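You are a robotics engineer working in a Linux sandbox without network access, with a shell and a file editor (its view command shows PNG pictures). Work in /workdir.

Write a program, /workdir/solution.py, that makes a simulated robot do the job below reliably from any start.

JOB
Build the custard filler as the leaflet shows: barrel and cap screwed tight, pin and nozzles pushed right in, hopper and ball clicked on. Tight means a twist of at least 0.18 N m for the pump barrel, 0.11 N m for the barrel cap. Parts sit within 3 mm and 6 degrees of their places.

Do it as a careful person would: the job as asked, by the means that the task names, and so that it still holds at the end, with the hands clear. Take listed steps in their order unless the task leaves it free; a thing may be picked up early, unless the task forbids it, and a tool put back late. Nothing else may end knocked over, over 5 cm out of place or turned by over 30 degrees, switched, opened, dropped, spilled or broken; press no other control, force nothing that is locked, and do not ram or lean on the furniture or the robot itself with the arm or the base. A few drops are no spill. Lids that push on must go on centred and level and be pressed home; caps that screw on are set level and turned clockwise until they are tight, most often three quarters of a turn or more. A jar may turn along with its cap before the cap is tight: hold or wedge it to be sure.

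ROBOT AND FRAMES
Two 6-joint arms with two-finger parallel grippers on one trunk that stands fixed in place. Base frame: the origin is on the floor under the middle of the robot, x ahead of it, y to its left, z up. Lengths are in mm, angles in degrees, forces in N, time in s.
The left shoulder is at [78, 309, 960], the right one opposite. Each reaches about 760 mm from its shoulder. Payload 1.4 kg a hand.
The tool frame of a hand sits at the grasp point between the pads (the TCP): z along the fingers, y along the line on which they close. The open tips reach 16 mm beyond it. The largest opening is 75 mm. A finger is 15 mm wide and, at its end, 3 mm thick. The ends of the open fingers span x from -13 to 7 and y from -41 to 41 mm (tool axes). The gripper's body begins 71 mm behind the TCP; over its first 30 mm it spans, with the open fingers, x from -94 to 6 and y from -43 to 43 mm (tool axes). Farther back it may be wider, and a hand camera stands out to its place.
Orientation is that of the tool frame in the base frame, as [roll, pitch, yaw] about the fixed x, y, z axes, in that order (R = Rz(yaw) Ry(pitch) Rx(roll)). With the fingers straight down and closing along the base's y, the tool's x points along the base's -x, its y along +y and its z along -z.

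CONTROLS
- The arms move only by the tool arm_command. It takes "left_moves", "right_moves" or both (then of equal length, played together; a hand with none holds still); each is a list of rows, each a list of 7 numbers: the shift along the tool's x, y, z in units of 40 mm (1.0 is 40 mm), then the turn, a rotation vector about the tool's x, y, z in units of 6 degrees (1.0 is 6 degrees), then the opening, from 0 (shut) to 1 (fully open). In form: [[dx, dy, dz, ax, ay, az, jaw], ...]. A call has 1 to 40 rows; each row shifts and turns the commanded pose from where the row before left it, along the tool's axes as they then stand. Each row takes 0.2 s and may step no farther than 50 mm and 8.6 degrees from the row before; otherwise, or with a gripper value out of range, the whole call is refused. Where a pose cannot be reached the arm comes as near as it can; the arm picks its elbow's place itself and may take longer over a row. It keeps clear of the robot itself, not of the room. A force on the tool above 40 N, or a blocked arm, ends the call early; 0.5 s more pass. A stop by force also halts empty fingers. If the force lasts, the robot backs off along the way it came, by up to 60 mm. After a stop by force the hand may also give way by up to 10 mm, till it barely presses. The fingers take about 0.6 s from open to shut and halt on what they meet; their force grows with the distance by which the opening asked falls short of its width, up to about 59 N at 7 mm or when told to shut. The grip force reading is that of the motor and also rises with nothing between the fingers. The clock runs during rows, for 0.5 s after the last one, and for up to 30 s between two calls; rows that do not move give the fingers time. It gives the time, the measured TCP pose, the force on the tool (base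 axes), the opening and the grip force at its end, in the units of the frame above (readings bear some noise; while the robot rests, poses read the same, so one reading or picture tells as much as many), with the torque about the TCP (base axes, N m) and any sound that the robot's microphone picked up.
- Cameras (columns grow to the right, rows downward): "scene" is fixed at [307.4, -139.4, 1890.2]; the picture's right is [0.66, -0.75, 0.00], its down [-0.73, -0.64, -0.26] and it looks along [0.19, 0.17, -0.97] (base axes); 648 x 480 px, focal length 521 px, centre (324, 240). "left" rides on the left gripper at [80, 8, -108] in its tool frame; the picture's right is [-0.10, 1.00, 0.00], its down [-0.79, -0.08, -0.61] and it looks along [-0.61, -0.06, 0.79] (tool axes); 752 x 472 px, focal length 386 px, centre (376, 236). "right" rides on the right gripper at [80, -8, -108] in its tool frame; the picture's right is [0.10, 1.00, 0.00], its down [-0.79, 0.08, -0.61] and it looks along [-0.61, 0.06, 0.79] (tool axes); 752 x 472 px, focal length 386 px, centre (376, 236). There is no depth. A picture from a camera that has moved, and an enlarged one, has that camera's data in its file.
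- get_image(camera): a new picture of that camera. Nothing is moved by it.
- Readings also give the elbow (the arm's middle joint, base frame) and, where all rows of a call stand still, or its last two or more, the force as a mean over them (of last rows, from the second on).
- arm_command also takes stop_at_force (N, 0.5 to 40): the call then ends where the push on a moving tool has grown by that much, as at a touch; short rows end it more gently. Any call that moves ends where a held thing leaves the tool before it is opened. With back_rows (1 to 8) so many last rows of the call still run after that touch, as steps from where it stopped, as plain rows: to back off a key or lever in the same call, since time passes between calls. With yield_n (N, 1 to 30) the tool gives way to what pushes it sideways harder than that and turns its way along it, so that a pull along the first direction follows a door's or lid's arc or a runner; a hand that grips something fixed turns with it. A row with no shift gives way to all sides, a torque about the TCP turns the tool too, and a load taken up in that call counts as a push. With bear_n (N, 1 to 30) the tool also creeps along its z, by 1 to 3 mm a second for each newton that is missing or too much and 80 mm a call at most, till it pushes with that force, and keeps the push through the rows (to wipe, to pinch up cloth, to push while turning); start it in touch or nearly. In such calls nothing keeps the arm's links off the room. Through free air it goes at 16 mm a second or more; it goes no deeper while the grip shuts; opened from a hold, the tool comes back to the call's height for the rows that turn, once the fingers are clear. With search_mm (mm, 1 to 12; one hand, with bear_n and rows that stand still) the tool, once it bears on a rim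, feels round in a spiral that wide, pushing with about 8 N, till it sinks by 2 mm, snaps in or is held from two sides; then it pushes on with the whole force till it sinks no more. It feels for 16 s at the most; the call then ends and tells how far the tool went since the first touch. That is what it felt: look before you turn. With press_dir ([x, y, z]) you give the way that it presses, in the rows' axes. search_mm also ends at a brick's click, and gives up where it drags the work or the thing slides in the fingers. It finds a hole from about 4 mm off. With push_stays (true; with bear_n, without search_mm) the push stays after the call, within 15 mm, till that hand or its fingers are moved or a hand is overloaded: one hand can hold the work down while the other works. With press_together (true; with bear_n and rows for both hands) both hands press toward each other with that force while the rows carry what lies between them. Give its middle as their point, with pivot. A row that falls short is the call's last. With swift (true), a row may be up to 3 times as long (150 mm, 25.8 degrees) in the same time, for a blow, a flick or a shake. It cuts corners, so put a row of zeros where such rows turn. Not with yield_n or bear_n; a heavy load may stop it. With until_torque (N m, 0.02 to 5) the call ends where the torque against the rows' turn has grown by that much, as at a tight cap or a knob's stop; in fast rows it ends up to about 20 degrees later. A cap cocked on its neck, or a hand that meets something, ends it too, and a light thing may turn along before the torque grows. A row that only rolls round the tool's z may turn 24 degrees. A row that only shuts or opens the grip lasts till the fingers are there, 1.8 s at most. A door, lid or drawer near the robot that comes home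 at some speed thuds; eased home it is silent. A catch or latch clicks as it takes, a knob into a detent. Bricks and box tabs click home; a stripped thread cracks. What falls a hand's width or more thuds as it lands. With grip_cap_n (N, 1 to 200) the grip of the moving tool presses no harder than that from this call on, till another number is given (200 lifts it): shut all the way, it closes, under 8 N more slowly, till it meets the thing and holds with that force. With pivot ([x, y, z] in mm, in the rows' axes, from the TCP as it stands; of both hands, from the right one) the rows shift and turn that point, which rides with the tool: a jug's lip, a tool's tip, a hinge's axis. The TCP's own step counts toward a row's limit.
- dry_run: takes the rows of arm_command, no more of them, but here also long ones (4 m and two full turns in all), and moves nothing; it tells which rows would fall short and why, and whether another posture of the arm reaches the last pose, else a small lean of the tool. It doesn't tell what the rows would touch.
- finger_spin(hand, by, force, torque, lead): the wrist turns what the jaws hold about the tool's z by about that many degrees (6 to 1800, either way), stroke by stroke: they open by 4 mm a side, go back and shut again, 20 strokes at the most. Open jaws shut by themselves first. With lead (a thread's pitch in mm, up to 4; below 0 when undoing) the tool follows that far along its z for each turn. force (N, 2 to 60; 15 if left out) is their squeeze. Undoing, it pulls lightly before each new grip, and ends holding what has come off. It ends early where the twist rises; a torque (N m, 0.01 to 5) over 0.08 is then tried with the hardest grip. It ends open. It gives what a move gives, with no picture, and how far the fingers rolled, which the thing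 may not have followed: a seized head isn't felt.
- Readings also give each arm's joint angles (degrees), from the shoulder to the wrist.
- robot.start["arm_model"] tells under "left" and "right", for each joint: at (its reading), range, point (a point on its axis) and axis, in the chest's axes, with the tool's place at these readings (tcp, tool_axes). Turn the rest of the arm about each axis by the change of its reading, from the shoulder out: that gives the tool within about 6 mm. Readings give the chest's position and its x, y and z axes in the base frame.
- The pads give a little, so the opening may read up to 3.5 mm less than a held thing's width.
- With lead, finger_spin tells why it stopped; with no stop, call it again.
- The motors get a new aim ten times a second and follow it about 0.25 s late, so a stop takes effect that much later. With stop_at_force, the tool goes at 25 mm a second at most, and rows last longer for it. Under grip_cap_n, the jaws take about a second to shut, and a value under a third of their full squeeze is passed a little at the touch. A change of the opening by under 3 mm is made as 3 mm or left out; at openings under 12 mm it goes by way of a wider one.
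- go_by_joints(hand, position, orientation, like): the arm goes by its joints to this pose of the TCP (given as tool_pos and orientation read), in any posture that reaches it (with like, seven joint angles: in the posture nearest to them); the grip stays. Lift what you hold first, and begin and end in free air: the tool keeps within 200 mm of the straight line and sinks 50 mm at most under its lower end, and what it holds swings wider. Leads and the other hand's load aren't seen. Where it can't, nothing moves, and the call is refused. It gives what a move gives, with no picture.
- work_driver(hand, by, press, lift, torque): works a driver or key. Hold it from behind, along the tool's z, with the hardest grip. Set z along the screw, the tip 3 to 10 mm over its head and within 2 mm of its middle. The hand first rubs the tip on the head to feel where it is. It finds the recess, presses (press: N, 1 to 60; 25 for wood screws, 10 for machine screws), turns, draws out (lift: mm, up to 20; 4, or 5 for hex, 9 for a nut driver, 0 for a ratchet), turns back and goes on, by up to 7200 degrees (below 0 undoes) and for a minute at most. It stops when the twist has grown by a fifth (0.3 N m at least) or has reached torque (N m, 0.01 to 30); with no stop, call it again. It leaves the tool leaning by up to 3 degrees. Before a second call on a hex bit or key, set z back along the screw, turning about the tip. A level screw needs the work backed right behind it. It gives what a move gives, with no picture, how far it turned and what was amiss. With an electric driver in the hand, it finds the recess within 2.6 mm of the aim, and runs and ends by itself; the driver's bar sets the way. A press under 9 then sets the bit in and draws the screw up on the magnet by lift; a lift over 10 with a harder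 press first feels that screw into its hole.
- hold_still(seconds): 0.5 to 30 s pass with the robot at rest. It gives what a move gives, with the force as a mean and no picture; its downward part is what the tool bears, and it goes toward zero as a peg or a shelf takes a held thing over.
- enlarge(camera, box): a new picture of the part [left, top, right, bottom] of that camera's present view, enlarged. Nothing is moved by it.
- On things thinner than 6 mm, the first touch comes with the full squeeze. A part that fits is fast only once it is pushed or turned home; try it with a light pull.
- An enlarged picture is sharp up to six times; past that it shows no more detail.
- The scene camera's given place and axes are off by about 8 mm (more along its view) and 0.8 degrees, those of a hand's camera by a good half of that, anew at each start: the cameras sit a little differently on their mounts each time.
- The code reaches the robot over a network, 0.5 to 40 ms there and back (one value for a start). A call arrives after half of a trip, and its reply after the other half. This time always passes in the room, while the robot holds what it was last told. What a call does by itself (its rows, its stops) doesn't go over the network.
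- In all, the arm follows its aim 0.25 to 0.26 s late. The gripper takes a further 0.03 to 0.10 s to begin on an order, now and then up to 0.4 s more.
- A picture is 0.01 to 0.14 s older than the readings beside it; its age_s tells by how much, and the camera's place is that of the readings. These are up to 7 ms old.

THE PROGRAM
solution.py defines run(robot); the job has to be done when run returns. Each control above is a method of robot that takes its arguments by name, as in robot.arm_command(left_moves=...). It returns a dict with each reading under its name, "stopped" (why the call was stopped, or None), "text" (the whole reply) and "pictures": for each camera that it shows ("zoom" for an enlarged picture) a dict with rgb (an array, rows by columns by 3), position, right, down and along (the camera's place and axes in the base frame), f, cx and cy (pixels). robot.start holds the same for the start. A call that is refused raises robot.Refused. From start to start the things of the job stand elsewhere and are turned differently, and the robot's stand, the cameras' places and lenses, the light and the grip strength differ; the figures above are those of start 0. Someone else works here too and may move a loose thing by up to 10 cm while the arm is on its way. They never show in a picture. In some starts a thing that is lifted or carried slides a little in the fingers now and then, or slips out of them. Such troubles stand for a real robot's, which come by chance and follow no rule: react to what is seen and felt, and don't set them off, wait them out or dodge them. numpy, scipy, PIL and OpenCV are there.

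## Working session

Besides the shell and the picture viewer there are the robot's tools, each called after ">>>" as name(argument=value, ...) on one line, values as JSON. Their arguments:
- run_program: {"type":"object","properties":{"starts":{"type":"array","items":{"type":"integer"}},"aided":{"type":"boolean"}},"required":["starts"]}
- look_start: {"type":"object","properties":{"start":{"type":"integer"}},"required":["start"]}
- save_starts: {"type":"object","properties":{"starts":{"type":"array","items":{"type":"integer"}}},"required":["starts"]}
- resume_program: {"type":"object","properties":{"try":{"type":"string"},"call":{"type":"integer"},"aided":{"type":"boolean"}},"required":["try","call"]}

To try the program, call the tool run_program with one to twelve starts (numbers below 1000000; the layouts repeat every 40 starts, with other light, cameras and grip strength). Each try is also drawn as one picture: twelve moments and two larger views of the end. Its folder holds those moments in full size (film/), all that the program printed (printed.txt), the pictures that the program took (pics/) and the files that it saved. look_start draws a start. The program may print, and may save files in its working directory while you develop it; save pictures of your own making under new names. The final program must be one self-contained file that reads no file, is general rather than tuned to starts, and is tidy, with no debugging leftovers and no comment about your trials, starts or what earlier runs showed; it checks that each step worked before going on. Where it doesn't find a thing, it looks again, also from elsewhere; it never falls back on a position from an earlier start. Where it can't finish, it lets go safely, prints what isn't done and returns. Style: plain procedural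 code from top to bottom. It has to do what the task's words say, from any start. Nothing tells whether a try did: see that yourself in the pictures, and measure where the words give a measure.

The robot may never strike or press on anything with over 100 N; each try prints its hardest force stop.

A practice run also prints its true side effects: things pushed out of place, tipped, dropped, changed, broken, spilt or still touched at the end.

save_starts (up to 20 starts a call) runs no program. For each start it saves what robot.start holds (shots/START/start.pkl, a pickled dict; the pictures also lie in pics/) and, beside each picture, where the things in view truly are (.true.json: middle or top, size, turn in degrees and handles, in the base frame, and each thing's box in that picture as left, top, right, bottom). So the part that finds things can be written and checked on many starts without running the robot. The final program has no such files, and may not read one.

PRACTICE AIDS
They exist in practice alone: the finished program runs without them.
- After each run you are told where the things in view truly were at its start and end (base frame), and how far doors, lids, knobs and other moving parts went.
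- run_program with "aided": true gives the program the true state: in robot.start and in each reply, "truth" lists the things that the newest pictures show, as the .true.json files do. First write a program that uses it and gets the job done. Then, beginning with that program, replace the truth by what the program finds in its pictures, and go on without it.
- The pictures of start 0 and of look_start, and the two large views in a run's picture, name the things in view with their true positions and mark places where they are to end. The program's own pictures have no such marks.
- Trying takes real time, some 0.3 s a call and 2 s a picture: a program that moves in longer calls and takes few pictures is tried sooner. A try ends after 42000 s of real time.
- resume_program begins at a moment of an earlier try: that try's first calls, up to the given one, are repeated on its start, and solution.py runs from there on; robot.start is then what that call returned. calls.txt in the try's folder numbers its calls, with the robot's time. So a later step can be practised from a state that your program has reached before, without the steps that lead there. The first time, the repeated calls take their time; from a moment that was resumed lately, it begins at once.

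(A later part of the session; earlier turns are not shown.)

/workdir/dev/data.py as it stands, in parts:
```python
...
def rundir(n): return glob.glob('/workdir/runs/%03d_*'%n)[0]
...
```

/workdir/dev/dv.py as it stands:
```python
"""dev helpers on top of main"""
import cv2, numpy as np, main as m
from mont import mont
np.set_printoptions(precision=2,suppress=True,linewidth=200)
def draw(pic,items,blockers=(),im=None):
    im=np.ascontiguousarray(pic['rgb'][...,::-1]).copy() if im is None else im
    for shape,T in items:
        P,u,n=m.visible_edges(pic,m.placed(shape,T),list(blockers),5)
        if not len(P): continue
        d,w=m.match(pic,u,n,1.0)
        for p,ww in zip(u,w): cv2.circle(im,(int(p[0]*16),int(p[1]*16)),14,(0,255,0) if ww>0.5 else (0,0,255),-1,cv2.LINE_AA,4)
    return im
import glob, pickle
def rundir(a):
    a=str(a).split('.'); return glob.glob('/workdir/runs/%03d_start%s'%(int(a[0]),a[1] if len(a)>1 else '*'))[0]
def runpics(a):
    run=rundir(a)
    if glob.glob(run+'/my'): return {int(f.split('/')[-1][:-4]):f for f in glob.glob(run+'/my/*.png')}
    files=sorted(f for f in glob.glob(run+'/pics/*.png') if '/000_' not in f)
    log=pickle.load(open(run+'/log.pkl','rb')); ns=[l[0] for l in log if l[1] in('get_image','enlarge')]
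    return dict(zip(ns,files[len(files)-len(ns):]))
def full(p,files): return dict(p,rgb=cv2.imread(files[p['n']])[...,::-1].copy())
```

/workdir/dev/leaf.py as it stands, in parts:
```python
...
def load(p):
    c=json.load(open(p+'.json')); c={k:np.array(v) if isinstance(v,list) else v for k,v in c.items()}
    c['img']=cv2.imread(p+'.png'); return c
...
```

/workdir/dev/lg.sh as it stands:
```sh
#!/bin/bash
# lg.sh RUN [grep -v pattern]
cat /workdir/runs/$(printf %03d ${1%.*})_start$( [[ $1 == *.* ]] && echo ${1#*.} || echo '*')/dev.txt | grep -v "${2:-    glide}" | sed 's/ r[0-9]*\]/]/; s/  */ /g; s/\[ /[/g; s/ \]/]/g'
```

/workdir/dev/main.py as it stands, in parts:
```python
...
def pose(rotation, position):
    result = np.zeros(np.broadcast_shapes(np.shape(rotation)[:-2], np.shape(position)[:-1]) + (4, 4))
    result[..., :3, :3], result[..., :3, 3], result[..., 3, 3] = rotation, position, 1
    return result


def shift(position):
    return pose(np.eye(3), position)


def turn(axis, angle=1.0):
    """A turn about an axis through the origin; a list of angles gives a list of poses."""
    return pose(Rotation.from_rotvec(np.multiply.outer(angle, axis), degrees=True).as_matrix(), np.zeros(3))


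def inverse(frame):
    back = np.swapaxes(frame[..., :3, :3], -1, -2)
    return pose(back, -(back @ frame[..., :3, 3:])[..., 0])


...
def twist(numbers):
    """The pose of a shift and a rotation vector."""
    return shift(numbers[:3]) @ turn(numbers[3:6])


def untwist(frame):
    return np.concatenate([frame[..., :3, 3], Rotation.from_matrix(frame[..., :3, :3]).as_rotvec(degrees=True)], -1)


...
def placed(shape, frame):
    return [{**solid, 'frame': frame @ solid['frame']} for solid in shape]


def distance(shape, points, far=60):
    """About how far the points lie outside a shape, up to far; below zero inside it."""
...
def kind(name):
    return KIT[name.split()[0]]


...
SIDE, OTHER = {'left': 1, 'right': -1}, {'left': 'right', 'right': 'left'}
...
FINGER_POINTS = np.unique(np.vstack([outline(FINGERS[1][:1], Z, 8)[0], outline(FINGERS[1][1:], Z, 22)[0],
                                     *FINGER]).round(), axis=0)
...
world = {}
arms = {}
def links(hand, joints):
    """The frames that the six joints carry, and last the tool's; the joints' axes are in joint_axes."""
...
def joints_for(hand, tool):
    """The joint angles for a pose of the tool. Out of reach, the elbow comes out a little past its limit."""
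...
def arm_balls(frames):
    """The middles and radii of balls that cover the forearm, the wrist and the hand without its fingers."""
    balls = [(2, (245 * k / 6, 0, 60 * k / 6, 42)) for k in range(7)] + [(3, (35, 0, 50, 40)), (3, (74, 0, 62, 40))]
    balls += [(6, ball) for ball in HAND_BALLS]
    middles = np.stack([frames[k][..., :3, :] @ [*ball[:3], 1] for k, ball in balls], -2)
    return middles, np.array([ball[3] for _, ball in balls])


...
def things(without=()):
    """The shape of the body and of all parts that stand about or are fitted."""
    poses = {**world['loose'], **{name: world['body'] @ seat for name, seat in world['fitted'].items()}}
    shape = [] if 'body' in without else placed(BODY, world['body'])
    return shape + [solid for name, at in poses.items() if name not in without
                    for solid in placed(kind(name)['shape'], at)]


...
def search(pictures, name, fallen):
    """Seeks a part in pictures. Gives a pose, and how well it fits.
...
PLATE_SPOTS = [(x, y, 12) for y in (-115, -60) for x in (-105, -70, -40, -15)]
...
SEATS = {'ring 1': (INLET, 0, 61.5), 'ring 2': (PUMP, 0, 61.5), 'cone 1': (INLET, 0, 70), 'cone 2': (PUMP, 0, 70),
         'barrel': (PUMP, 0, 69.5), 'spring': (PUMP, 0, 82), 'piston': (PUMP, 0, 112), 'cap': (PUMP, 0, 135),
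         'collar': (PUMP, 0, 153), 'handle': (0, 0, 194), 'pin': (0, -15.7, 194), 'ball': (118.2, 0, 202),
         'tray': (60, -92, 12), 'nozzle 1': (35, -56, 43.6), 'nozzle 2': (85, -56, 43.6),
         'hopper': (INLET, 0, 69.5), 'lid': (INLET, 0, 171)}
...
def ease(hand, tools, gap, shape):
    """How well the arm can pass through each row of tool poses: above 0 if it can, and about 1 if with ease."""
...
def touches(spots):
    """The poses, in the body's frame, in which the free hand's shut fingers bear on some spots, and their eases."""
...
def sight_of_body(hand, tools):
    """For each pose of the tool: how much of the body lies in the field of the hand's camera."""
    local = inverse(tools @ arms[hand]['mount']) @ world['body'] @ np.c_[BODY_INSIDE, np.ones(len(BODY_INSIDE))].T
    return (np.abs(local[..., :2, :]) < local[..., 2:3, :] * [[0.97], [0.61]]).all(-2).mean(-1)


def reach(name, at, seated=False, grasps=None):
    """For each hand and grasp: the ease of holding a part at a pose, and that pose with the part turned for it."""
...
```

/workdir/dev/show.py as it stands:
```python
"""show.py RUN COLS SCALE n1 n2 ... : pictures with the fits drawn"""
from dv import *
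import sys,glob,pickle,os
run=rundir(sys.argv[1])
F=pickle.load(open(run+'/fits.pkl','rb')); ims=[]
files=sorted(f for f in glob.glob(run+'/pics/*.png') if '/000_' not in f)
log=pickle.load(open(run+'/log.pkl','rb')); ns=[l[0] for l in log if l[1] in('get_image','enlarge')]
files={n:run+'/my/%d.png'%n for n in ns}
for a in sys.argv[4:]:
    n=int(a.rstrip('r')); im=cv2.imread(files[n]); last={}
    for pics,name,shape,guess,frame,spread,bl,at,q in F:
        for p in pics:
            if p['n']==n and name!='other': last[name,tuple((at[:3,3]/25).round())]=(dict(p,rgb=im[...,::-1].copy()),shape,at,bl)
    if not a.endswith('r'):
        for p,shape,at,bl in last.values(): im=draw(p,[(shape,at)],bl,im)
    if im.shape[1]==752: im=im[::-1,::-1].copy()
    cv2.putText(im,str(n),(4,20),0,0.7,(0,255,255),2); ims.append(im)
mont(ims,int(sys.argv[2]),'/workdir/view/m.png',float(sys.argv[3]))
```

View /workdir/view/m.png

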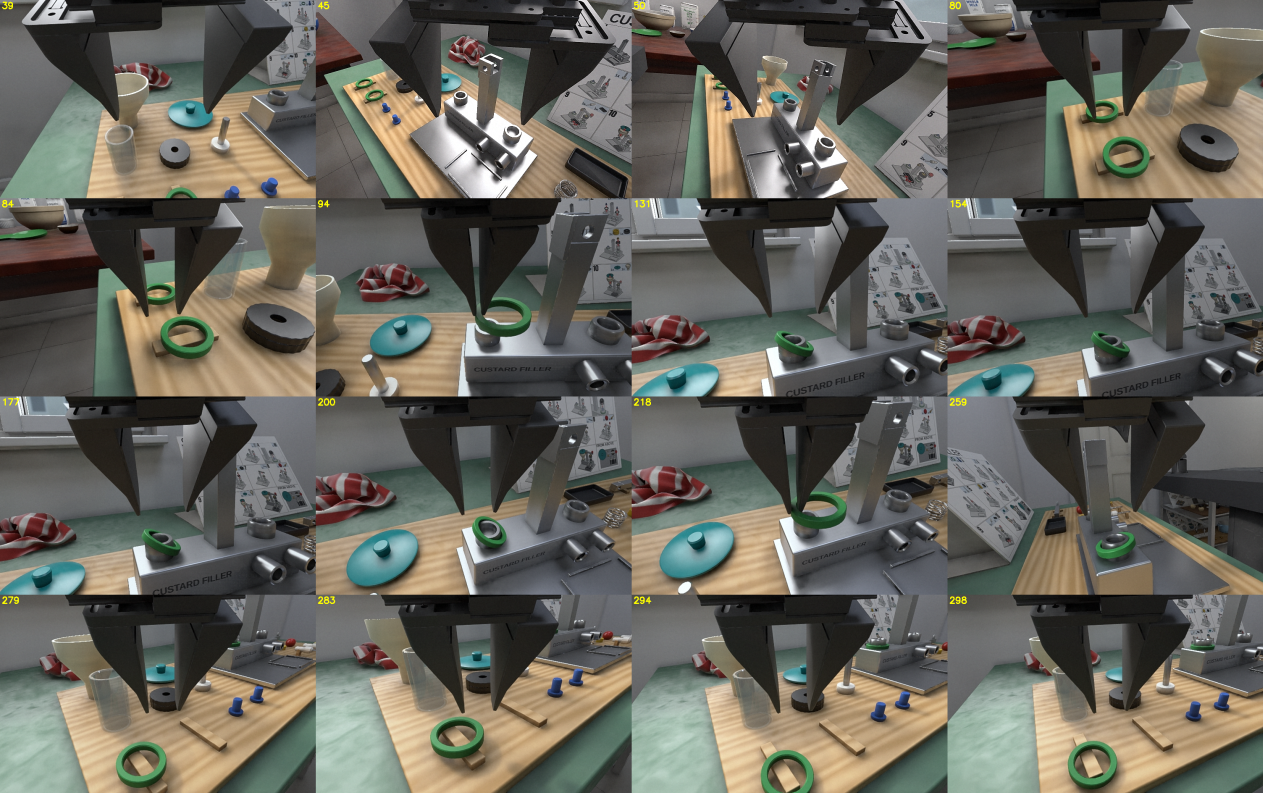

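```bash
cd /workdir/dev; python3 show.py 93.99 4 0.42 302r 309r 312r 338r 342r 352r 375r 379r; cat > t70.py <<'E'
import pickle,dv,st,numpy as np,main as m
from main import *
st.load('93.99',275)
L=pickle.load(open(dv.rundir('93.99')+'/log.pkl','rb'))
hop=placed(kind('hopper')['shape'],world['loose']['hopper']); print(world['loose']['hopper'][:3,3])
prev=None
for n,fn,k,r in L:
    if 'left_tool_pos' not in r: continue
    T=pose(Rotation.from_euler('xyz',r['left_orientation'],degrees=True).as_matrix(),r['left_tool_pos'])
    if 300<n<425 and fn=='arm_command' and 'left_moves' in k and len(k['left_moves'])>6:
        t=prev.copy(); ts=[]
        for row in k['left_moves']: t=t@twist(np.array(row[:6])*[40,40,40,6,6,6]); ts.append(t)
        j=joints_for('left',np.array(ts))+arms['left']['offsets']; fr=links('left',j); mid,rad=arm_balls(fr)
        f=np.vstack([FINGER_POINTS+[0,r['left_finger_gap']/2,0],(FINGER_POINTS+[0,r['left_finger_gap']/2,0])*[1,-1,1]])
        pts=f@fr[6][:,:3,:3].transpose(0,2,1)+fr[6][:,None,:3,3]
        print(n,len(ts),'balls',(distance(hop,mid,200)-rad).min().round(),'fingers',distance(hop,pts,200).min().round(),'tcp z',fr[6][:,2,3].min().round(), r.get('heard'))
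    prev=T
E
python3 t70.py
```

```text
[570.42 474.87 746.9 ]
310 34 balls 102.0 fingers 74.0 tcp z 800.0 None
314 15 balls 156.0 fingers 200.0 tcp z 882.0 None
325 9 balls 156.0 fingers 200.0 tcp z 836.0 None
336 25 balls 156.0 fingers 189.0 tcp z 819.0 None
350 19 balls 156.0 fingers 195.0 tcp z 799.0 None
354 7 balls 156.0 fingers 200.0 tcp z 880.0 None
373 19 balls 97.0 fingers 113.0 tcp z 828.0 None
387 32 balls 82.0 fingers 148.0 tcp z 800.0 None
422 32 balls 70.0 fingers 40.0 tcp z 849.0 None
```

View /workdir/view/m.png

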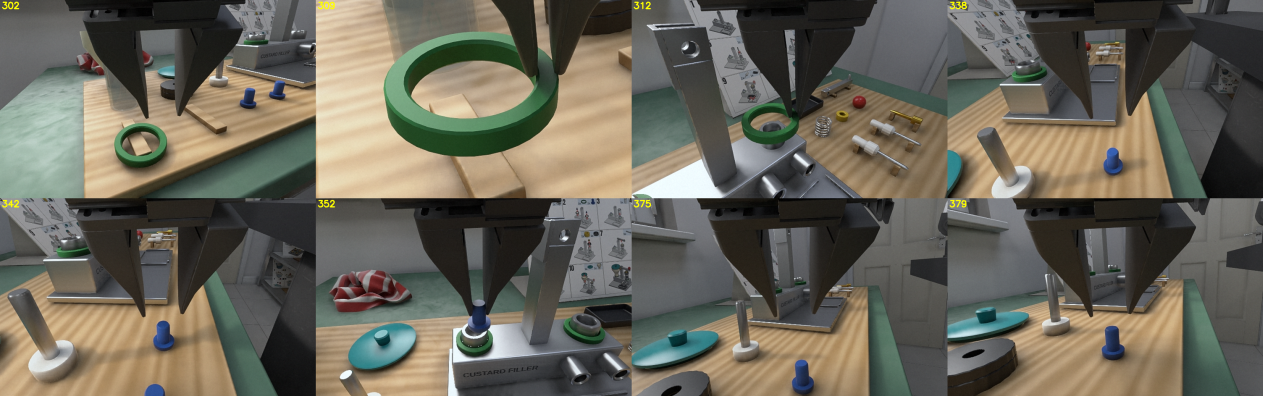

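```bash
cd /workdir/dev; cat > t71.py <<'E'
import pickle,dv,st,numpy as np,main as m,time
from main import *
st.load('93.70',76)
print('board',untwist(world['board']).round())
for n in ('handle','pin','ball','tray','nozzle 1','nozzle 2','hopper','lid'):
    r=reach(n,world['loose'][n])[0]; print(n,world['loose'][n][:3,3].round(),'source',r.max(1).round(2))
names=list(SEATS); B=world['board']
for mv in ((0,0,0),(40,0,0),(30,-25,0),(30,25,0),(30,0,15),(30,0,-15)):
    body=B@shift([mv[0],mv[1]-45,0])@turn(Z,mv[2])@shift(45*Y); print('move',mv)
    for name in ('handle','pin','ball','tray','nozzle 1','nozzle 2','hopper','lid'):
        world.update(body=body, loose={}, fitted={b: shift(SEATS[b]) for b in names[:names.index(name)]})
        part=kind(name); at=body@shift(SEATS[name])
        steps=np.outer([part['drop'], part['entry'] + 10], -at[:3, :3] @ part['way'])
        tools=shift(steps) @ ((at@part['turns']) @ part['grasps'][:, None])[:, :, None]
        e=[ease(h,tools,part['width']+8,things([name])) for h in SIDE]
        s=''
        if part['fit']=='push':
            for h in SIDE:
                m.pushing_hand=lambda h=h:OTHER[h]
                spots=PLATE_SPOTS+[(60,-115,12),(115,-120,12),(115,-45,12),(115,25,12)]
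                s+=' hold %s %s'%(h,touches(spots)[1].reshape(len(spots),-1).max(1).clip(-1).round(1))
        print('  ',name,[round(x.max(),2) for x in e],s)
E
time python3 t71.py
```

```text
board [385. 423. 753.   0.   0. -45.]
handle [670. 264. 773.] source [-1. -1.]
pin [562.  97. 774.] source [0.95 0.1 ]
ball [636. 183. 752.] source [ 1.06 -1.  ]
tray [608. 328. 754.] source [ 1.1 -1. ]
nozzle 1 [528. 173. 773.] source [1.12 0.83]
nozzle 2 [478. 225. 773.] source [1.13 0.77]
hopper [159. 749. 757.] source [ 1.15 -1.  ]
lid [266. 640. 751.] source [ 1.14 -1.  ]
move (0, 0, 0)
   handle [np.float64(1.15), np.float64(-1.0)] 
   pin [np.float64(0.96), np.float64(-1.0)]  hold left [ 0.6  1.1  1.1  1.1  1.1  1.1  1.1  0.9  1.1  1.1  0.6 -1. ] hold right [-1.  -1.  -1.  -1.  -1.  -1.  -1.  -1.  -1.   0.3 -1.  -1. ]
   ball [np.float64(1.11), np.float64(-1.0)] 
   tray [np.float64(1.12), np.float64(-1.0)] 
   nozzle 1 [np.float64(1.09), np.float64(-0.1)]  hold left [ 0.2  1.1  1.1  1.1  1.1  1.1  0.8  0.7 -1.   1.   0.4 -1. ] hold right [-1.  -1.  -1.  -1.  -1.  -1.  -1.  -1.  -1.   0.3 -1.  -1. ]
   nozzle 2 [np.float64(1.1), np.float64(0.41)]  hold left [ 0.2  1.1  1.1  1.1  1.1  1.1  0.8  0.7 -1.   1.   0.4 -1. ] hold right [-1.  -1.  -1.  -1.  -1.  -1.  -1.  -1.  -1.   0.3 -1.  -1. ]
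   hopper [np.float64(1.15), np.float64(-1.0)] 
   lid [np.float64(1.14), np.float64(-1.0)] 
move (40, 0, 0)
   handle [np.float64(1.14), np.float64(-1.0)] 
   pin [np.float64(0.95), np.float64(-1.0)]  hold left [ 1.1  1.1  1.1  1.1  1.1  1.1  1.1  1.1  1.1  1.1  0.5 -1. ] hold right [-1.  -1.  -1.  -1.  -1.  -1.  -1.  -1.   0.1  0.7 -1.  -1. ]
   ball [np.float64(1.1), np.float64(-1.0)] 
   tray [np.float64(1.12), np.float64(-0.49)] 
   nozzle 1 [np.float64(1.1), np.float64(0.36)]  hold left [ 1.1  1.1  1.1  1.1  1.1  1.1  1.1  0.9 -1.   1.   0.4 -1. ] hold right [-1.  -1.  -1.  -1.  -1.  -1.  -1.  -1.  -1.   0.7 -1.  -1. ]
   nozzle 2 [np.float64(1.11), np.float64(0.78)]  hold left [ 1.1  1.1  1.1  1.1  1.1  1.1  1.1  0.9 -1.   1.   0.4 -1. ] hold right [-1.  -1.  -1.  -1.  -1.  -1.  -1.  -1.  -1.   0.7 -1.  -1. ]
   hopper [np.float64(1.15), np.float64(-1.0)] 
   lid [np.float64(1.14), np.float64(-1.0)] 
move (30, -25, 0)
   handle [np.float64(1.15), np.float64(-1.0)] 
   pin [np.float64(0.96), np.float64(-1.0)]  hold left [ 0.1  1.1  1.1  1.1  1.1  1.1  1.1  0.9  1.1  1.1  0.5 -1. ] hold right [-1.  -1.  -1.  -1.  -1.  -1.  -1.  -1.  -1.   0.9 -1.  -1. ]
   ball [np.float64(1.11), np.float64(-1.0)] 
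   tray [np.float64(1.12), np.float64(-1.0)] 
   nozzle 1 [np.float64(1.09), np.float64(0.36)]  hold left [ 0.1  1.1  1.1  1.1  1.1  1.1  0.8  0.7 -1.   1.   0.4 -1. ] hold right [-1.  -1.  -1.  -1.  -1.  -1.  -1.  -1.  -1.   0.8 -1.  -1. ]
   nozzle 2 [np.float64(1.1), np.float64(0.66)]  hold left [ 0.1  1.1  1.1  1.1  1.1  1.1  0.8  0.7 -1.   1.   0.4 -1. ] hold right [-1.  -1.  -1.  -1.  -1.  -1.  -1.  -1.  -1.   0.8 -1.  -1. ]
   hopper [np.float64(1.15), np.float64(-1.0)] 
   lid [np.float64(1.14), np.float64(-1.0)] 
move (30, 25, 0)
   handle [np.float64(1.14), np.float64(-1.0)] 
   pin [np.float64(0.95), np.float64(-1.0)]  hold left [ 1.1  1.1  1.1  1.1  1.1  1.1  1.1  1.1  1.1  1.1  0.5 -1. ] hold right [-1.  -1.  -1.  -1.  -1.  -1.  -1.  -1.  -1.   0.3 -1.  -1. ]
   ball [np.float64(1.1), np.float64(-1.0)] 
   tray [np.float64(1.12), np.float64(-0.89)] 
   nozzle 1 [np.float64(1.1), np.float64(0.04)]  hold left [ 1.1  1.1  1.1  1.1  1.1  1.1  1.1  0.9 -1.   1.   0.5 -1. ] hold right [-1.  -1.  -1.  -1.  -1.  -1.  -1.  -1.  -1.   0.3 -1.  -1. ]
   nozzle 2 [np.float64(1.1), np.float64(0.42)]  hold left [ 1.1  1.1  1.1  1.1  1.1  1.1  1.1  0.9 -1.   1.   0.5 -1. ] hold right [-1.  -1.  -1.  -1.  -1.  -1.  -1.  -1.  -1.   0.3 -1.  -1. ]
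   hopper [np.float64(1.15), np.float64(-1.0)] 
   lid [np.float64(1.14), np.float64(-1.0)] 
move (30, 0, 15)
   handle [np.float64(1.14), np.float64(-1.0)] 
   pin [np.float64(0.95), np.float64(-1.0)]  hold left [ 1.1  1.1  1.1  1.1  1.1  1.1  1.1  1.1  1.1  1.1  0.5 -1. ] hold right [-1.  -1.  -1.  -1.  -1.  -1.  -1.  -1.  -1.   0.2 -1.  -1. ]
   ball [np.float64(1.1), np.float64(-1.0)] 
   tray [np.float64(1.11), np.float64(0.46)] 
   nozzle 1 [np.float64(1.1), np.float64(-1.0)]  hold left [ 1.1  1.1  1.1  1.1  1.1  1.1  1.1  0.9 -1.   1.   0.4 -1. ] hold right [-1.  -1.  -1.  -1.  -1.  -1.  -1.  -1.  -1.   0.2 -1.  -1. ]
   nozzle 2 [np.float64(1.1), np.float64(-1.0)]  hold left [ 1.1  1.1  1.1  1.1  1.1  1.1  1.1  0.9 -1.   1.   0.4 -1. ] hold right [-1.  -1.  -1.  -1.  -1.  -1.  -1.  -1.  -1.   0.2 -1.  -1. ]
   hopper [np.float64(1.15), np.float64(-1.0)] 
   lid [np.float64(1.14), np.float64(-1.0)] 
move (30, 0, -15)
   handle [np.float64(1.15), np.float64(-1.0)] 
   pin [np.float64(0.96), np.float64(-1.0)]  hold left [ 1.1  1.1  1.1  1.1  1.1  1.1  1.1  0.9  1.1  1.1  0.6 -1. ] hold right [-1.  -1.  -1.  -1.  -1.  -1.  -1.  -1.  -1.   0.3 -1.  -1. ]
   ball [np.float64(1.11), np.float64(-1.0)] 
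   tray [np.float64(1.11), np.float64(-1.0)] 
   nozzle 1 [np.float64(0.7), np.float64(-0.05)]  hold left [ 1.1  1.1  1.1  1.1  1.1  1.1  1.1  0.7 -1.   1.   0.5 -1. ] hold right [-1.  -1.  -1.  -1.  -1.  -1.  -1.  -1.  -1.   0.3 -1.  -1. ]
   nozzle 2 [np.float64(1.1), np.float64(0.58)]  hold left [ 1.1  1.1  1.1  1.1  1.1  1.1  1.1  0.7 -1.   1.   0.5 -1. ] hold right [-1.  -1.  -1.  -1.  -1.  -1.  -1.  -1.  -1.   0.3 -1.  -1. ]
   hopper [np.float64(1.15), np.float64(-1.0)] 
   lid [np.float64(1.14), np.float64(-1.0)] 
real	0m54.814s
user	1m39.312s
sys	0m4.417s
```

```bash
cd /workdir/dev; grep -n "#dev" src/g_handling.py | sed -n '1,60p' | grep -i "press\|hold" | cut -c1-220; for r in 091_start87 091_start90 091_start91 091_start92 093_start94 093_start99 090_start85 090_start88 090_start89 089_start80 089_start83; do echo "$r: $(grep -a "press \(pin\|nozzle\)" ../runs/$r/dev.txt | sed 's/np.float64//g' | awk '{$1="";$2="";$3=""; print}' | cut -c8-34 | tr '\n' ';' | cut -c1-600)"; done | head -4
```

```text
351:    log('holding', give, untwist(inverse(tool) @ tool_of(hand)).round(1), arms[hand]['force'])  #dev
614:        log('stroke', round(squeeze), len(holds), 'twist %.2f' % torque, arm['gap'], untwist(inverse(at @ stretch[-1]) @ tool_of(hand)).round(1), arm['force'], arm['torque'])  #dev
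091_start87: 
091_start90: 
091_start91: 
091_start92: 
```

```bash
cd /workdir/dev; grep -n "def press" -A32 src/g_handling.py | grep "log("; ./lg.sh 91.90 cat | awk -F'[][ ]' '$2>=880 && $2<942' | grep -v "runup\|trim\|glide\|fit \|dip" | cut -c1-170 | head -30
```

```text
384-        log('PUSH', round(force), misfit(hand, name).round(1), arms[hand]['force'], round(raised(hand, force, 99))); truth(name)  #dev
[882 1082s] look pin [0.5 -20.6 -0.2 2.7 0.3 -1.] verr 
[882 1082s] PUSH 16 [0.5 -20.6 -0.2 2.7 0.3 -1.] [-12.4 0.21 -1.54] 32
[883 1087s] rock [1.2 -10.2 0.4 1.8 -0.3 -1.1]
[886 1088s] look pin [0.5 -10.3 -0.1 1.3 -0.1 -0.7] verr 
[886 1088s] PUSH 16 [0.5 -10.3 -0.1 1.3 -0.1 -0.7] [-15.2 0.17 -1.02] 30
[898 1108s] look pin 
[904 1113s] look pin 
[906 1115s] pick miss [-0.5 0.9 -2.6 -0.2 -0.3 0.4]
[908 1117s] gap 16.3 for 17.5 [-0.6 0.8 -2.6 -0.2 -0.3 0.3]
[912 1134s] holding 4.767067418410122 [12.9 -5.8 6.2 1. 1.4 -1.5] [-1.8 1.6 31.1]
[913 1138s] rock [-0.8 -11.7 -0.5 0.1 -0.2 0.2]
[916 1140s] look pin [-1.1 -12.3 -1.3 3.8 -0.2 -0.9] verr 
[916 1140s] PUSH 4 [-1.1 -12.3 -1.3 3.8 -0.2 -0.9] [-6.6 -2.12 -0.97] 28
[917 1144s] rock [0.7 -10.2 0.3 0.4 -0.6 0.]
[920 1145s] look pin [-0.3 -10.4 -0.5 0.7 -0.4 0.1] verr 
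[920 1145s] PUSH 8 [-0.3 -10.4 -0.5 0.7 -0.4 0.1] [-5.7 2.24 2.92] 28
[921 1150s] rock [0.7 -7.3 -0.1 0.7 -0.5 -0.]
[924 1151s] look pin [0.2 -8.8 -0.2 0.6 -0.5 0.3] verr 
[924 1151s] PUSH 12 [0.2 -8.8 -0.2 0.6 -0.5 0.3] [-11.63 0.85 0.72] 27
[925 1156s] rock [-0.5 0.7 -0. 1.7 0.2 -0.4]
[928 1157s] look pin [-0.1 0.5 -0.6 1.5 0. -0.4] verr 
[928 1157s] PUSH 16 [-0.1 0.5 -0.6 1.5 0. -0.4] [-15.19 0.16 -0.28] 28
[929 1162s] rock [0.7 1.7 -0.9 0.4 -0.7 -0.3]
[932 1163s] look pin [-0.1 0.6 -0.7 1. -0.5 -0.3] verr 
[932 1163s] PUSH 16 [-0.1 0.6 -0.7 1. -0.5 -0.3] [-16.78 0.45 0.5] 26
```

```bash
cd /workdir/runs; for r in 09[013]_* 08[89]_*; do python3 - $r <<'E'
import sys,re
L=open(sys.argv[1]+'/dev.txt').read().split('\n'); out=[]; cur=[]
for l in L:
    m=re.search(r'PUSH (\d+)',l)
    if m: cur.append(int(m[1]))
    m=re.search(r'STATE (pin|nozzle \d|ball|lid)$',l)
    if m: out.append('%s %s'%(m[1],max(cur,default=None))); cur=[]
print(sys.argv[1],out)
E
done; grep -n "mass\|kg\| N " /workdir/dev/NOTES* 2>/dev/null | head; cd /workdir/dev;  ./lg.sh 93.70 cat | grep -i "walk\|room\|shove" | cut -c1-150 | head -20
```

```text
090_start85 ['pin 12', 'ball 12', 'nozzle 1 16', 'nozzle 2 16', 'lid 12']
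090_start87 []
090_start88 ['pin 16', 'ball 12', 'nozzle 1 16', 'nozzle 2 16', 'lid 12']
090_start89 ['pin 12', 'ball 12', 'nozzle 1 20', 'nozzle 2 24', 'lid 12']
091_start87 ['pin 16', 'ball 12', 'nozzle 1 16', 'nozzle 2 23', 'lid 12']
091_start90 ['pin 16', 'ball 16', 'nozzle 1 16', 'nozzle 2 20', 'lid 12']
091_start91 ['pin 16', 'ball 12', 'nozzle 1 12', 'nozzle 2 20', 'lid 12']
091_start92 ['pin 16', 'ball 12', 'nozzle 1 20', 'nozzle 2 16', 'lid 12']
093_start110 []
093_start70 []
093_start94 ['pin 12', 'ball 12', 'nozzle 1 12', 'nozzle 2 16', 'lid 12']
093_start99 ['pin 16', 'ball 12', 'nozzle 1 12', 'nozzle 2 20']
088_start62 ['pin 16', 'ball 12', 'nozzle 1 16', 'nozzle 2 16', 'lid 12']
088_start64 ['pin 20', 'ball 12', 'nozzle 1 20', 'nozzle 2 16', 'lid 12']
088_start84 ['pin 16', 'ball 24', 'nozzle 1 20', 'nozzle 2 24', 'lid 12']
088_start97 []
089_start80 ['pin 12', 'ball 12', 'nozzle 1 16', 'nozzle 2 20', 'lid 8']
089_start82 ['pin 12', 'ball 12', 'nozzle 1 16', 'nozzle 2 12', 'lid 12']
089_start83 ['pin 16', 'ball 12', 'nozzle 1 12', 'nozzle 2 16', 'lid 8']
089_start97 ['pin 12', 'ball 12', 'nozzle 1 16', 'nozzle 2 16', 'lid 16']
[95 166s] room 7 0 [35. 33.] [-5.5 6.3 2.6 0.5 1.2 -1.3] [-3.04 -7.21 -19.63] 2.8 14.8
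[99 169s] room 6.0 0 [31.7 33.] [-7.1 9.6 2.2 0.5 1.1 -2.4] [-1.94 -6.31 -19.06] 2.4 12.5
[103 172s] room 5.8 0 [30.4 32.9] [-7.7 10.9 2.2 0.6 1.1 -2.9] [-1.42 -5.98 -19.14] 2.5 11.6
[107 176s] room 6.7 0 [27. 32.3] [-9.6 14.8 2.1 0.6 1.1 -3.8] [-2.13 -7. -20.03] 2.5 12.5
[111 179s] room 6.1 0 [24.4 31.4] [-11.1 17.3 2.2 0.6 1.1 -4.4] [-2.01 -6.09 -19.23] 2.7 11.3
[115 182s] room 7 1 [26.7 30.9] [-10.5 14.4 2.7 0.1 1.4 -3.4] [4.45 -4.96 -19.7] 3.4 25.4
[119 185s] room 7.5 1 [26.9 30.8] [-10.5 12. 2.9 -0.3 1.4 -3.3] [5.53 -4.88 -19.97] 3.3 28.5
[123 188s] room 8.8 1 [27.4 26.5] [-12.6 7.7 2.4 -0.4 1.2 -1.7] [5.23 -4.49 -19.14] 3.0 33.4
[127 191s] room 8.3 1 [27.3 25.7] [-13. 6.6 2.7 -0.5 1.2 -1.5] [6.07 -4.53 -19.04] 3.3 32.1
[131 194s] room 9.6 1 [27.6 25.1] [-13.2 5.8 2.7 -0.6 1.2 -1.1] [6.47 -5.78 -19.23] 3.4 34.3
[135 198s] room 10.7 1 [27.7 23.5] [-14. 4.5 2.4 -0.6 1.1 -0.6] [8.91 -4.52 -19.16] 2.9 35.6
[139 201s] room 11.5 1 [28. 22.6] [-14.3 4.1 2.3 -0.6 1. -0.2] [9.17 -5.17 -19.05] 2.8 35.5
[143 204s] room 12.6 1 [27.5 19.9] [-15.9 1.9 2.3 -0.7 0.9 0.6] [8.39 -6.6 -19.25] 3.0 36
[147 207s] room 7 0 [18.5 17.6] [-21.4 9.4 1.6 0.4 1. -1.7] [-2.85 -4.32 -17.98] 3.5 15.9
[151 210s] room 6.0 0 [14.2 17.6] [-23.4 14.1 1.7 0.6 0.9 -3.2] [-3.67 -4.86 -18.93] 3.8 12.5
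[155 213s] room 5.2 0 [10.7 17.5] [-25. 16.8 1.7 0.5 0.9 -4.3] [-2.48 -4.76 -19.73] 4.1 10.9
[159 216s] room 5.2 0 [8.3 17.3] [-26.1 18.7 1.8 0.6 1. -5.1] [-1.93 -4. -18.92] 4.3 10.4
[163 220s] room 7 1 [10.2 18.9] [-24.5 17.6 2.1 0. 1. -5.] [4.55 -4.43 -19.2] 4.2 24.5
[167 223s] room 8.3 1 [10.6 19.2] [-24.2 16.3 1.9 -0.2 1. -4.9] [5.53 -3.84 -18.44] 3.9 28.2
[171 226s] room 9.7 1 [10.9 18.9] [-24.2 15.2 2.1 -0.4 1.1 -4.7] [6.85 -5.8 -18.1] 4.2 31.0
```

```bash
cd /workdir/dev; ./lg.sh 93.70 cat | awk -F'[][ ]' '$2<77' | grep -v "runup\|trim\|glide\|dip\|search" | cut -c1-200 | tail -22; ./lg.sh 93.94 cat | awk -F'[][ ]' '$2>=821 && $2<995' | grep -v "runup\|trim\|glide\|dip\|fit handle" | cut -c1-140 | head -60
```

```text
[4 3s] find_body () 0.69 [373.9 417.9 738.9 0. 0. -44.2]
[9 13s] fit body [9] q 0.68 d [-15.2 -12.3 1.7 -4.1 2. 0.5]
[9 13s] fit body [9] q 0.69 d [0. -0. 0.1 -0.1 0. 0.]
[14 19s] fit body [14] q 0.64 d [1.3 0.5 -0.6 -0. -0.6 0.1]
[14 19s] fit body [14] q 0.64 d [-0. 0. 0. 0. -0. 0.]
[19 28s] fit body [19] q 0.68 d [2.2 6.1 1.3 0.4 0.4 0.]
[19 28s] fit body [19] q 0.68 d [0. 0. -0. 0. -0. -0.]
[24 35s] fit body [24] q 0.68 d [-2. 0.4 0.7 -0.1 0.4 0.1]
[24 35s] fit body [24] q 0.68 d [-0. -0. 0. -0. 0. 0.]
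[29 42s] fit body [29] q 0.67 d [1. -2.2 -1.5 -0.2 0.7 0.1]
[29 42s] fit body [29] q 0.67 d [0. 0. -0. -0. 0. 0.]
[55 76s] fit other [9, 14, 19, 24, 29, 34, 39, 44, 50, 55] q 0.81 d [5.1 0.3 -3.2 0.2 -0.2 0.4]
[61 90s] fit body [61] q 0.65 d [-11.3 -18.4 -19. -1.8 0.8 1.]
[61 90s] fit body [61] q 0.65 d [0. -0. 0. -0. -0. 0.]
[66 95s] fit body [66] q 0.66 d [-2. 0.9 -0. -0.1 0.4 0.2]
[66 95s] fit body [66] q 0.66 d [-0. 0. -0. -0. -0. 0.]
[71 101s] fit body [71] q 0.66 d [1. -4.2 1.2 -0.1 0.1 -0.2]
[71 101s] fit body [71] q 0.66 d [0.1 -0.5 0.2 -0.1 -0. -0.1]
[71 101s] fit other [61, 66, 71] q 0.79 d [-0.2 -2.6 -0. -0. -0.4 0.2]
[76 134s] fit cone [75] q 0.69 d [-0.1 -0.1 0.5 0. -0. 0.]
[76 134s] candidate cone 2 2 0.87 [np.float64(0.87)]
[76 134s] STATE ready
[821 1014s] fit body [820] q 0.69 d [-0.1 0.6 1.2 0.1 -0. -0.]
[821 1014s] fit body [820, 821] q 0.71 d [0.3 -0.2 0.1 0. 0.1 0.]
[821 1014s] look collar [0. 0. 0.] 
[821 1014s] fit collar [821] q 0.76 d [0.5 0.4 -0. 0.1 -0.1 -0.]
[821 1014s] SEATED collar 0.76 [0.6 0.4 -0. 0.1 -0.1 -0.] verr 
[821 1014s] STATE collar
[821 1014s] grasp handle right tilt 46 3.24 True
[825 1020s] fit other [825] q 0.57 d [-0. 0. -0. 0. 0. 0.]
[825 1020s] fit other [825] q 0.00 d [0. 0. -0. -0. -0. -0.]
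[829 1024s] fit other [829] q 0.57 d [0. 0.1 0. -0. 0. -0.]
[829 1024s] fit other [829] q 0.19 d [0.2 1.1 -2. 0. -0. 0.]
[831 1026s] pick miss [1.3 -1.6 0.1 0.4 0.2 0.1]
[833 1028s] gap 6.6 for 8 [-0. -1.5 0.4 0.4 -0.2 0.2]
[836 1030s] pinch handle [0.1 0.7 -0.9]
[840 1036s] fit body [839] q 0.62 d [1.5 0.1 -1.3 -0.2 -0.2 -0.1]
[840 1036s] fit body [839, 840] q 0.65 d [0. -0.1 0.1 -0. -0. -0.]
[840 1036s] look handle [-15.5 -45.3 54.5 -1.7 -0.5 -0.2] verr 
[846 1042s] fit body [845] q 0.00 d [0. 0. 0. 0. -0. -0.]
[846 1042s] fit body [845, 846] q 0.00 d [0. 0. 0. 0. -0. -0.]
[846 1042s] fit body [845] q 0.00 d [0. 0. 0. 0. -0. -0.]
[846 1042s] fit body [845, 846] q 0.00 d [0. 0. 0. 0. -0. -0.]
[846 1042s] fit body [845] q 0.00 d [0. 0. 0. 0. -0. -0.]
[846 1042s] fit body [845, 846] q 0.00 d [0. 0. 0. 0. -0. -0.]
[846 1042s] TROUBLE the body is not to be seen from the seat of the handle 
[846 1042s] STATE trouble
[854 1050s] find_body () 0.64 [19.3 3.9 7. 0. 0. 0.3]
[858 1062s] fit body [857] q 0.68 d [1.1 2.8 0.7 -0. -0.1 -0.4]
[858 1062s] fit body [857, 858] q 0.70 d [-0.1 0.2 -0.1 0. -0. -0.]
[858 1062s] look handle [-12.7 -46.4 58.1 9.3 0.1 0.2] verr 
[865 1068s] fit body [864] q 0.00 d [0. 0. -0. 0. -0. 0.]
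[865 1068s] fit body [864, 865] q 0.00 d [0. 0. -0. 0. -0. 0.]
[865 1068s] fit body [864] q 0.00 d [0. 0. -0. 0. -0. 0.]
[865 1068s] fit body [864, 865] q 0.00 d [0. 0. -0. 0. -0. 0.]
[865 1068s] fit body [864] q 0.00 d [0. 0. -0. 0. -0. 0.]
[865 1068s] fit body [864, 865] q 0.00 d [0. 0. -0. 0. -0. 0.]
[865 1068s] TROUBLE the body is not to be seen from the seat of the handle 
[865 1068s] STATE trouble
[878 1085s] find_body () 0.65 [19.3 3.8 7.1 0. 0. 0.3]
[878 1085s] grasp handle right tilt 42 3.33 True
[882 1097s] fit other [882] q 0.69 d [0. 0.2 -0.1 0. 0. -0.]
[882 1097s] fit other [882] q 0.11 d [-0.2 0.1 -0. -0. -0. 0.]
[886 1100s] fit other [886] q 0.66 d [0. 0.3 -0. 0. 0. -0.]
[886 1100s] fit other [886] q 0.07 d [0.1 -0.1 0.1 -0. 0. -0.]
[888 1103s] pick miss [-2.3 6.4 -1.9 -0.9 -0.4 0.9]
[890 1105s] gap 6.7 for 8 [-2.9 6.1 -2.1 -0.8 -0.5 0.9]
[893 1107s] pinch handle [0.3 0.8 2.8]
[897 1112s] fit body [896] q 0.62 d [2.6 0.6 0.9 -0.1 -0.4 -0.2]
[897 1112s] fit body [896, 897] q 0.65 d [-0. 0.1 -0.1 -0. -0.1 -0.]
[897 1112s] look handle [-16.4 -43.3 61.2 -0.6 0.6 0.5] verr 
[903 1117s] fit body [902] q 0.00 d [0. 0. -0. 0. 0. -0.]
[903 1117s] fit body [902, 903] q 0.15 d [-0.3 -0.2 0. 0. -0. 0.]
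[903 1117s] fit body [902] q 0.00 d [0. 0. -0. 0. 0. -0.]
[903 1117s] fit body [902, 903] q 0.15 d [-0.3 -0.2 0. 0. -0. 0.]
[903 1117s] fit body [902] q 0.00 d [0. 0. -0. 0. 0. -0.]
[903 1117s] fit body [902, 903] q 0.15 d [-0.3 -0.2 0. 0. -0. 0.]
[903 1117s] TROUBLE the body is not to be seen from the seat of the handle 
[903 1117s] STATE trouble
[911 1126s] find_body () 0.64 [19.3 4. 6.8 0. 0. 0.4]
[915 1138s] fit body [914] q 0.63 d [1.3 2.6 0.8 -0.1 -0.1 -0.2]
[915 1138s] fit body [914, 915] q 0.69 d [-0. 0. -0. -0. -0. -0.]
```

```bash
cd /workdir/dev; ./lg.sh 93.94 cat | awk -F'[][ ]' '$2>=915 && $2<1000' | grep "look handle\|TROUB\|grasp\|SEATED\|fit body \[[0-9]*, " | cut -c1-110 | head -40; python3 show.py 93.94 3 0.55 839 845r 846r 902r 903r 959r
```

```text
[915 1138s] fit body [914, 915] q 0.69 d [-0. 0. -0. -0. -0. -0.]
[915 1138s] look handle [-12.7 -45.7 59.8 9.9 0.7 0.6] verr 
[921 1143s] fit body [920, 921] q 0.00 d [0. 0. 0. 0. 0. 0.]
[921 1143s] fit body [920, 921] q 0.00 d [0. 0. 0. 0. 0. 0.]
[921 1143s] fit body [920, 921] q 0.00 d [0. 0. 0. 0. 0. 0.]
[921 1143s] TROUBLE the body is not to be seen from the seat of the handle 
[934 1160s] grasp handle right tilt 42 3.33 True
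[954 1188s] fit body [953, 954] q 0.65 d [-0.1 0.1 -0.1 -0. -0. -0.]
[954 1188s] look handle [-15.8 -44.8 58.3 -0.4 0.2 0.5] verr 
[960 1193s] fit body [959, 960] q 0.00 d [0. 0. 0. -0. 0. 0.]
[960 1193s] fit body [959, 960] q 0.00 d [0. 0. 0. -0. 0. 0.]
[960 1193s] fit body [959, 960] q 0.00 d [0. 0. 0. -0. 0. 0.]
[960 1193s] TROUBLE the body is not to be seen from the seat of the handle 
[972 1213s] fit body [971, 972] q 0.66 d [0. -0. 0. -0. -0. -0.]
[972 1213s] look handle [-15. -47.4 61.3 9.3 0.3 1.] verr 
[978 1219s] fit body [977, 978] q 0.49 d [-0.8 -0.4 0. -0. 0. 0.]
[978 1219s] look handle [2.5 -2.6 26.4 9.4 0. 0.1] verr 
[985 1227s] fit body [984, 985] q 0.52 d [0.2 0.1 -0.1 0. -0. -0.]
[985 1227s] look handle [2. -3.2 11.3 0.1 0.7 0.1] verr 
[989 1230s] fit body [988, 989] q 0.58 d [-0.1 -0.1 0. -0. 0. 0.]
[989 1230s] look handle [0.4 -2.7 -0.1 -0.1 0.1 0.6] verr 
[995 1234s] fit body [994, 995] q 0.60 d [0.3 -0.1 -0.7 -0. 0. 0.]
[995 1234s] look handle 
[995 1234s] SEATED handle 0.74 [0.5 1.9 -1.7 -0.5 -0.4 -1.] verr 
[995 1234s] grasp pin right tilt 34 2.66 True
```

View /workdir/view/m.png

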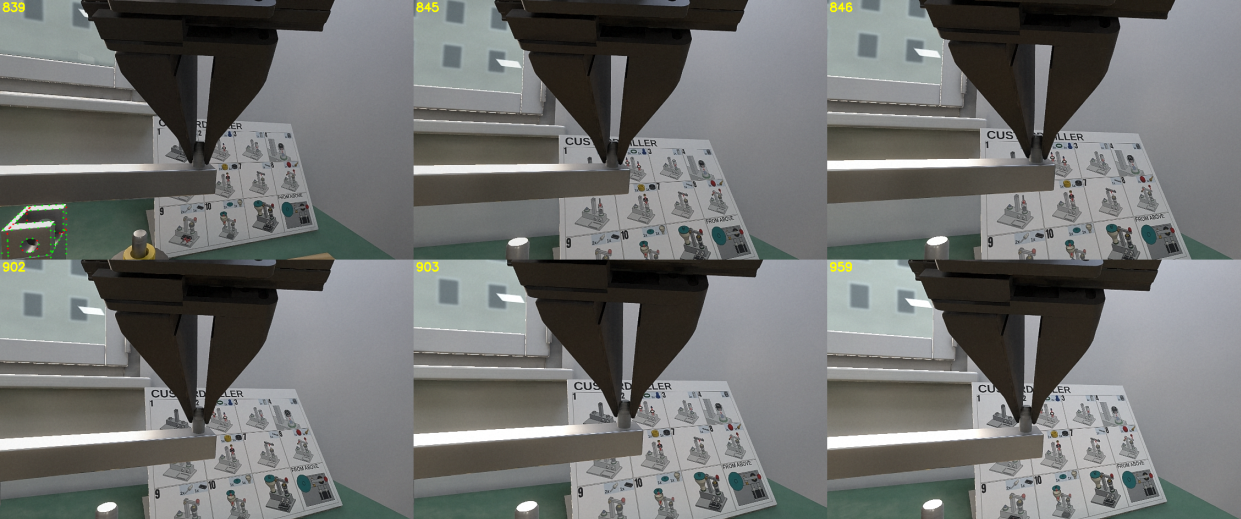

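```bash
cd /workdir/runs; for r in 09[013]_* 08[89]_*; do echo "$r $(grep -a "grasp handle" $r/dev.txt | head -1 | cut -d' ' -f4-) $(awk '/grasp handle/{f=1} /STATE handle/{f=0} f' $r/dev.txt | grep -a "fit body \[[0-9]*, " | sed 's/.* q \([0-9.]*\) .*/\1/' | head -7 | tr '\n' ' ')"; done; cd ../dev; cat > t72.py <<'E'
import pickle,dv,st,numpy as np,main as m,time,itertools
from main import *
st.load('93.94',821)
part=kind('handle'); goal=world['body']@shift(SEATS['handle'])
src=reach('handle',world['loose']['handle'])[0][1].reshape(6,-1); tgt=reach('handle',goal,True)[0][1].reshape(6,-1)
print(src[:3].round(1)); print(tgt[:3].round(1))
for h in ('right',):
  for back,lean in ((30,10),(20,0)):
    tools=goal@shift(back*Z)@turn(X,lean)@part['grasps']
    loc=(inverse(tools@arms[h]['mount'])@goal)[:,:3,3]
    print(back,'u',(loc[:,0]/loc[:,2]).reshape(6,-1)[:3].round(2),'v',(loc[:,1]/loc[:,2]).reshape(6,-1)[:3].round(2),'sight',sight_of_body(h,tools).reshape(6,-1)[:3],sep='\n')
E
python3 t72.py
```

```text
090_start85   grasp handle right tilt 46 3.33 True 0.64 0.64 0.60 0.63 0.60 
090_start87  
090_start88   grasp handle right tilt 46 3.34 True 0.70 0.74 0.73 0.74 0.65 
090_start89   grasp handle right tilt 46 3.33 True 0.68 0.69 0.72 0.72 0.68 0.64 
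091_start87   grasp handle right tilt 42 3.32 True 0.63 0.52 0.58 0.65 0.55 0.66 0.70 
091_start90   grasp handle right tilt 34 3.35 True 0.63 0.69 0.67 0.67 0.67 0.68 
091_start91   grasp handle right tilt 46 3.33 True 0.66 0.68 0.72 0.74 0.72 0.67 
091_start92   grasp handle right tilt 34 3.36 True 0.61 0.62 0.61 0.62 0.60 0.65 
093_start110  
093_start70  
093_start94   grasp handle right tilt 46 3.24 True 0.65 0.00 0.00 0.00 0.70 0.00 0.00 
093_start99   grasp handle right tilt 38 3.34 True 0.67 0.67 0.67 0.67 0.67 0.68 
088_start62   grasp handle right tilt 22 3.39 True 0.60 0.62 0.59 0.61 0.60 
088_start64   grasp handle right tilt 22 3.38 True 0.65 0.66 0.63 0.66 0.66 
088_start84   grasp handle right tilt 22 3.39 True 0.66 0.63 0.63 0.64 0.66 
088_start97   grasp handle right tilt 22 3.38 True 0.62 0.61 0.62 0.60 0.60 0.58 
089_start80   grasp handle right tilt 42 3.34 True 0.66 0.64 0.65 0.62 0.65 0.64 
089_start82   grasp handle right tilt 46 3.34 True 0.69 0.65 0.73 0.70 0.73 0.67 
089_start83   grasp handle right tilt 42 3.35 True 0.63 0.65 0.65 0.62 0.64 0.63 
089_start97   grasp handle right tilt 22 3.39 True 0.62 0.62 0.61 0.61 0.60 
[[-1.  -1.  -1.  -1.  -1.  -1.  -1.  -1.  -1.  -1.   0.6  0.9  1.1  1.1  1. ]
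 [-1.  -1.  -1.  -1.  -1.  -1.  -1.  -1.  -1.  -1.   0.5  0.8  1.   1.1  1.1]
 [-1.  -1.  -1.  -1.  -1.  -1.  -1.  -1.  -1.  -1.  -1.   0.1  0.6  0.8  0.9]]
[[-1.  -1.  -1.  -1.  -1.  -1.  -1.  -1.   0.4  0.7  0.9  1.1  1.1  1.1  1.1]
 [-1.  -1.  -1.  -1.  -1.  -1.  -1.   0.1  0.7  0.9  1.1  1.1  1.1  1.1  1.1]
 [-1.  -1.  -1.  -1.  -1.  -1.  -1.   0.3  0.7  1.   1.1  1.1  1.1  1.1  1.1]]
30
u
[[0.79 0.81 0.84 0.86 0.89 0.93 0.96 1.   1.04 1.08 1.13 1.17 1.2  1.24 1.28]
 [0.71 0.72 0.73 0.74 0.76 0.77 0.79 0.81 0.82 0.85 0.87 0.89 0.9  0.92 0.94]
 [0.58 0.58 0.58 0.58 0.59 0.59 0.6  0.61 0.62 0.63 0.64 0.65 0.66 0.67 0.68]]
v
[[-0.47 -0.48 -0.49 -0.51 -0.53 -0.54 -0.56 -0.57 -0.58 -0.59 -0.6  -0.59 -0.58 -0.57 -0.55]
 [-0.21 -0.22 -0.24 -0.25 -0.27 -0.29 -0.31 -0.32 -0.34 -0.35 -0.36 -0.37 -0.38 -0.39 -0.39]
 [-0.02 -0.04 -0.06 -0.08 -0.1  -0.12 -0.15 -0.17 -0.19 -0.21 -0.24 -0.26 -0.27 -0.29 -0.31]]
sight
[[0.21 0.13 0.04 0.   0.   0.   0.   0.   0.   0.   0.   0.   0.   0.   0.  ]
 [0.72 0.57 0.4  0.17 0.07 0.05 0.03 0.02 0.02 0.   0.   0.   0.   0.   0.  ]
 [0.89 0.8  0.77 0.62 0.54 0.41 0.28 0.2  0.1  0.05 0.03 0.03 0.02 0.02 0.01]]
20
u
[[0.82 0.84 0.87 0.89 0.92 0.95 0.98 1.01 1.04 1.08 1.11 1.14 1.17 1.19 1.22]
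 [0.73 0.73 0.74 0.75 0.76 0.77 0.78 0.8  0.81 0.83 0.84 0.86 0.87 0.89 0.9 ]
 [0.58 0.58 0.58 0.58 0.58 0.59 0.59 0.6  0.6  0.61 0.62 0.62 0.63 0.64 0.65]]
v
[[-0.41 -0.42 -0.43 -0.44 -0.45 -0.46 -0.47 -0.48 -0.49 -0.49 -0.48 -0.48 -0.46 -0.45 -0.43]
 [-0.16 -0.17 -0.18 -0.19 -0.21 -0.22 -0.24 -0.25 -0.26 -0.28 -0.29 -0.29 -0.3  -0.31 -0.31]
 [ 0.03  0.01 -0.01 -0.03 -0.05 -0.07 -0.09 -0.11 -0.14 -0.16 -0.18 -0.2  -0.21 -0.23 -0.25]]
sight
[[0.57 0.46 0.27 0.19 0.06 0.02 0.   0.   0.   0.   0.   0.   0.   0.   0.  ]
 [0.88 0.83 0.76 0.66 0.5  0.28 0.17 0.05 0.04 0.03 0.02 0.02 0.02 0.   0.  ]
 [0.95 0.93 0.89 0.83 0.77 0.64 0.56 0.42 0.28 0.21 0.12 0.06 0.04 0.03 0.02]]
```

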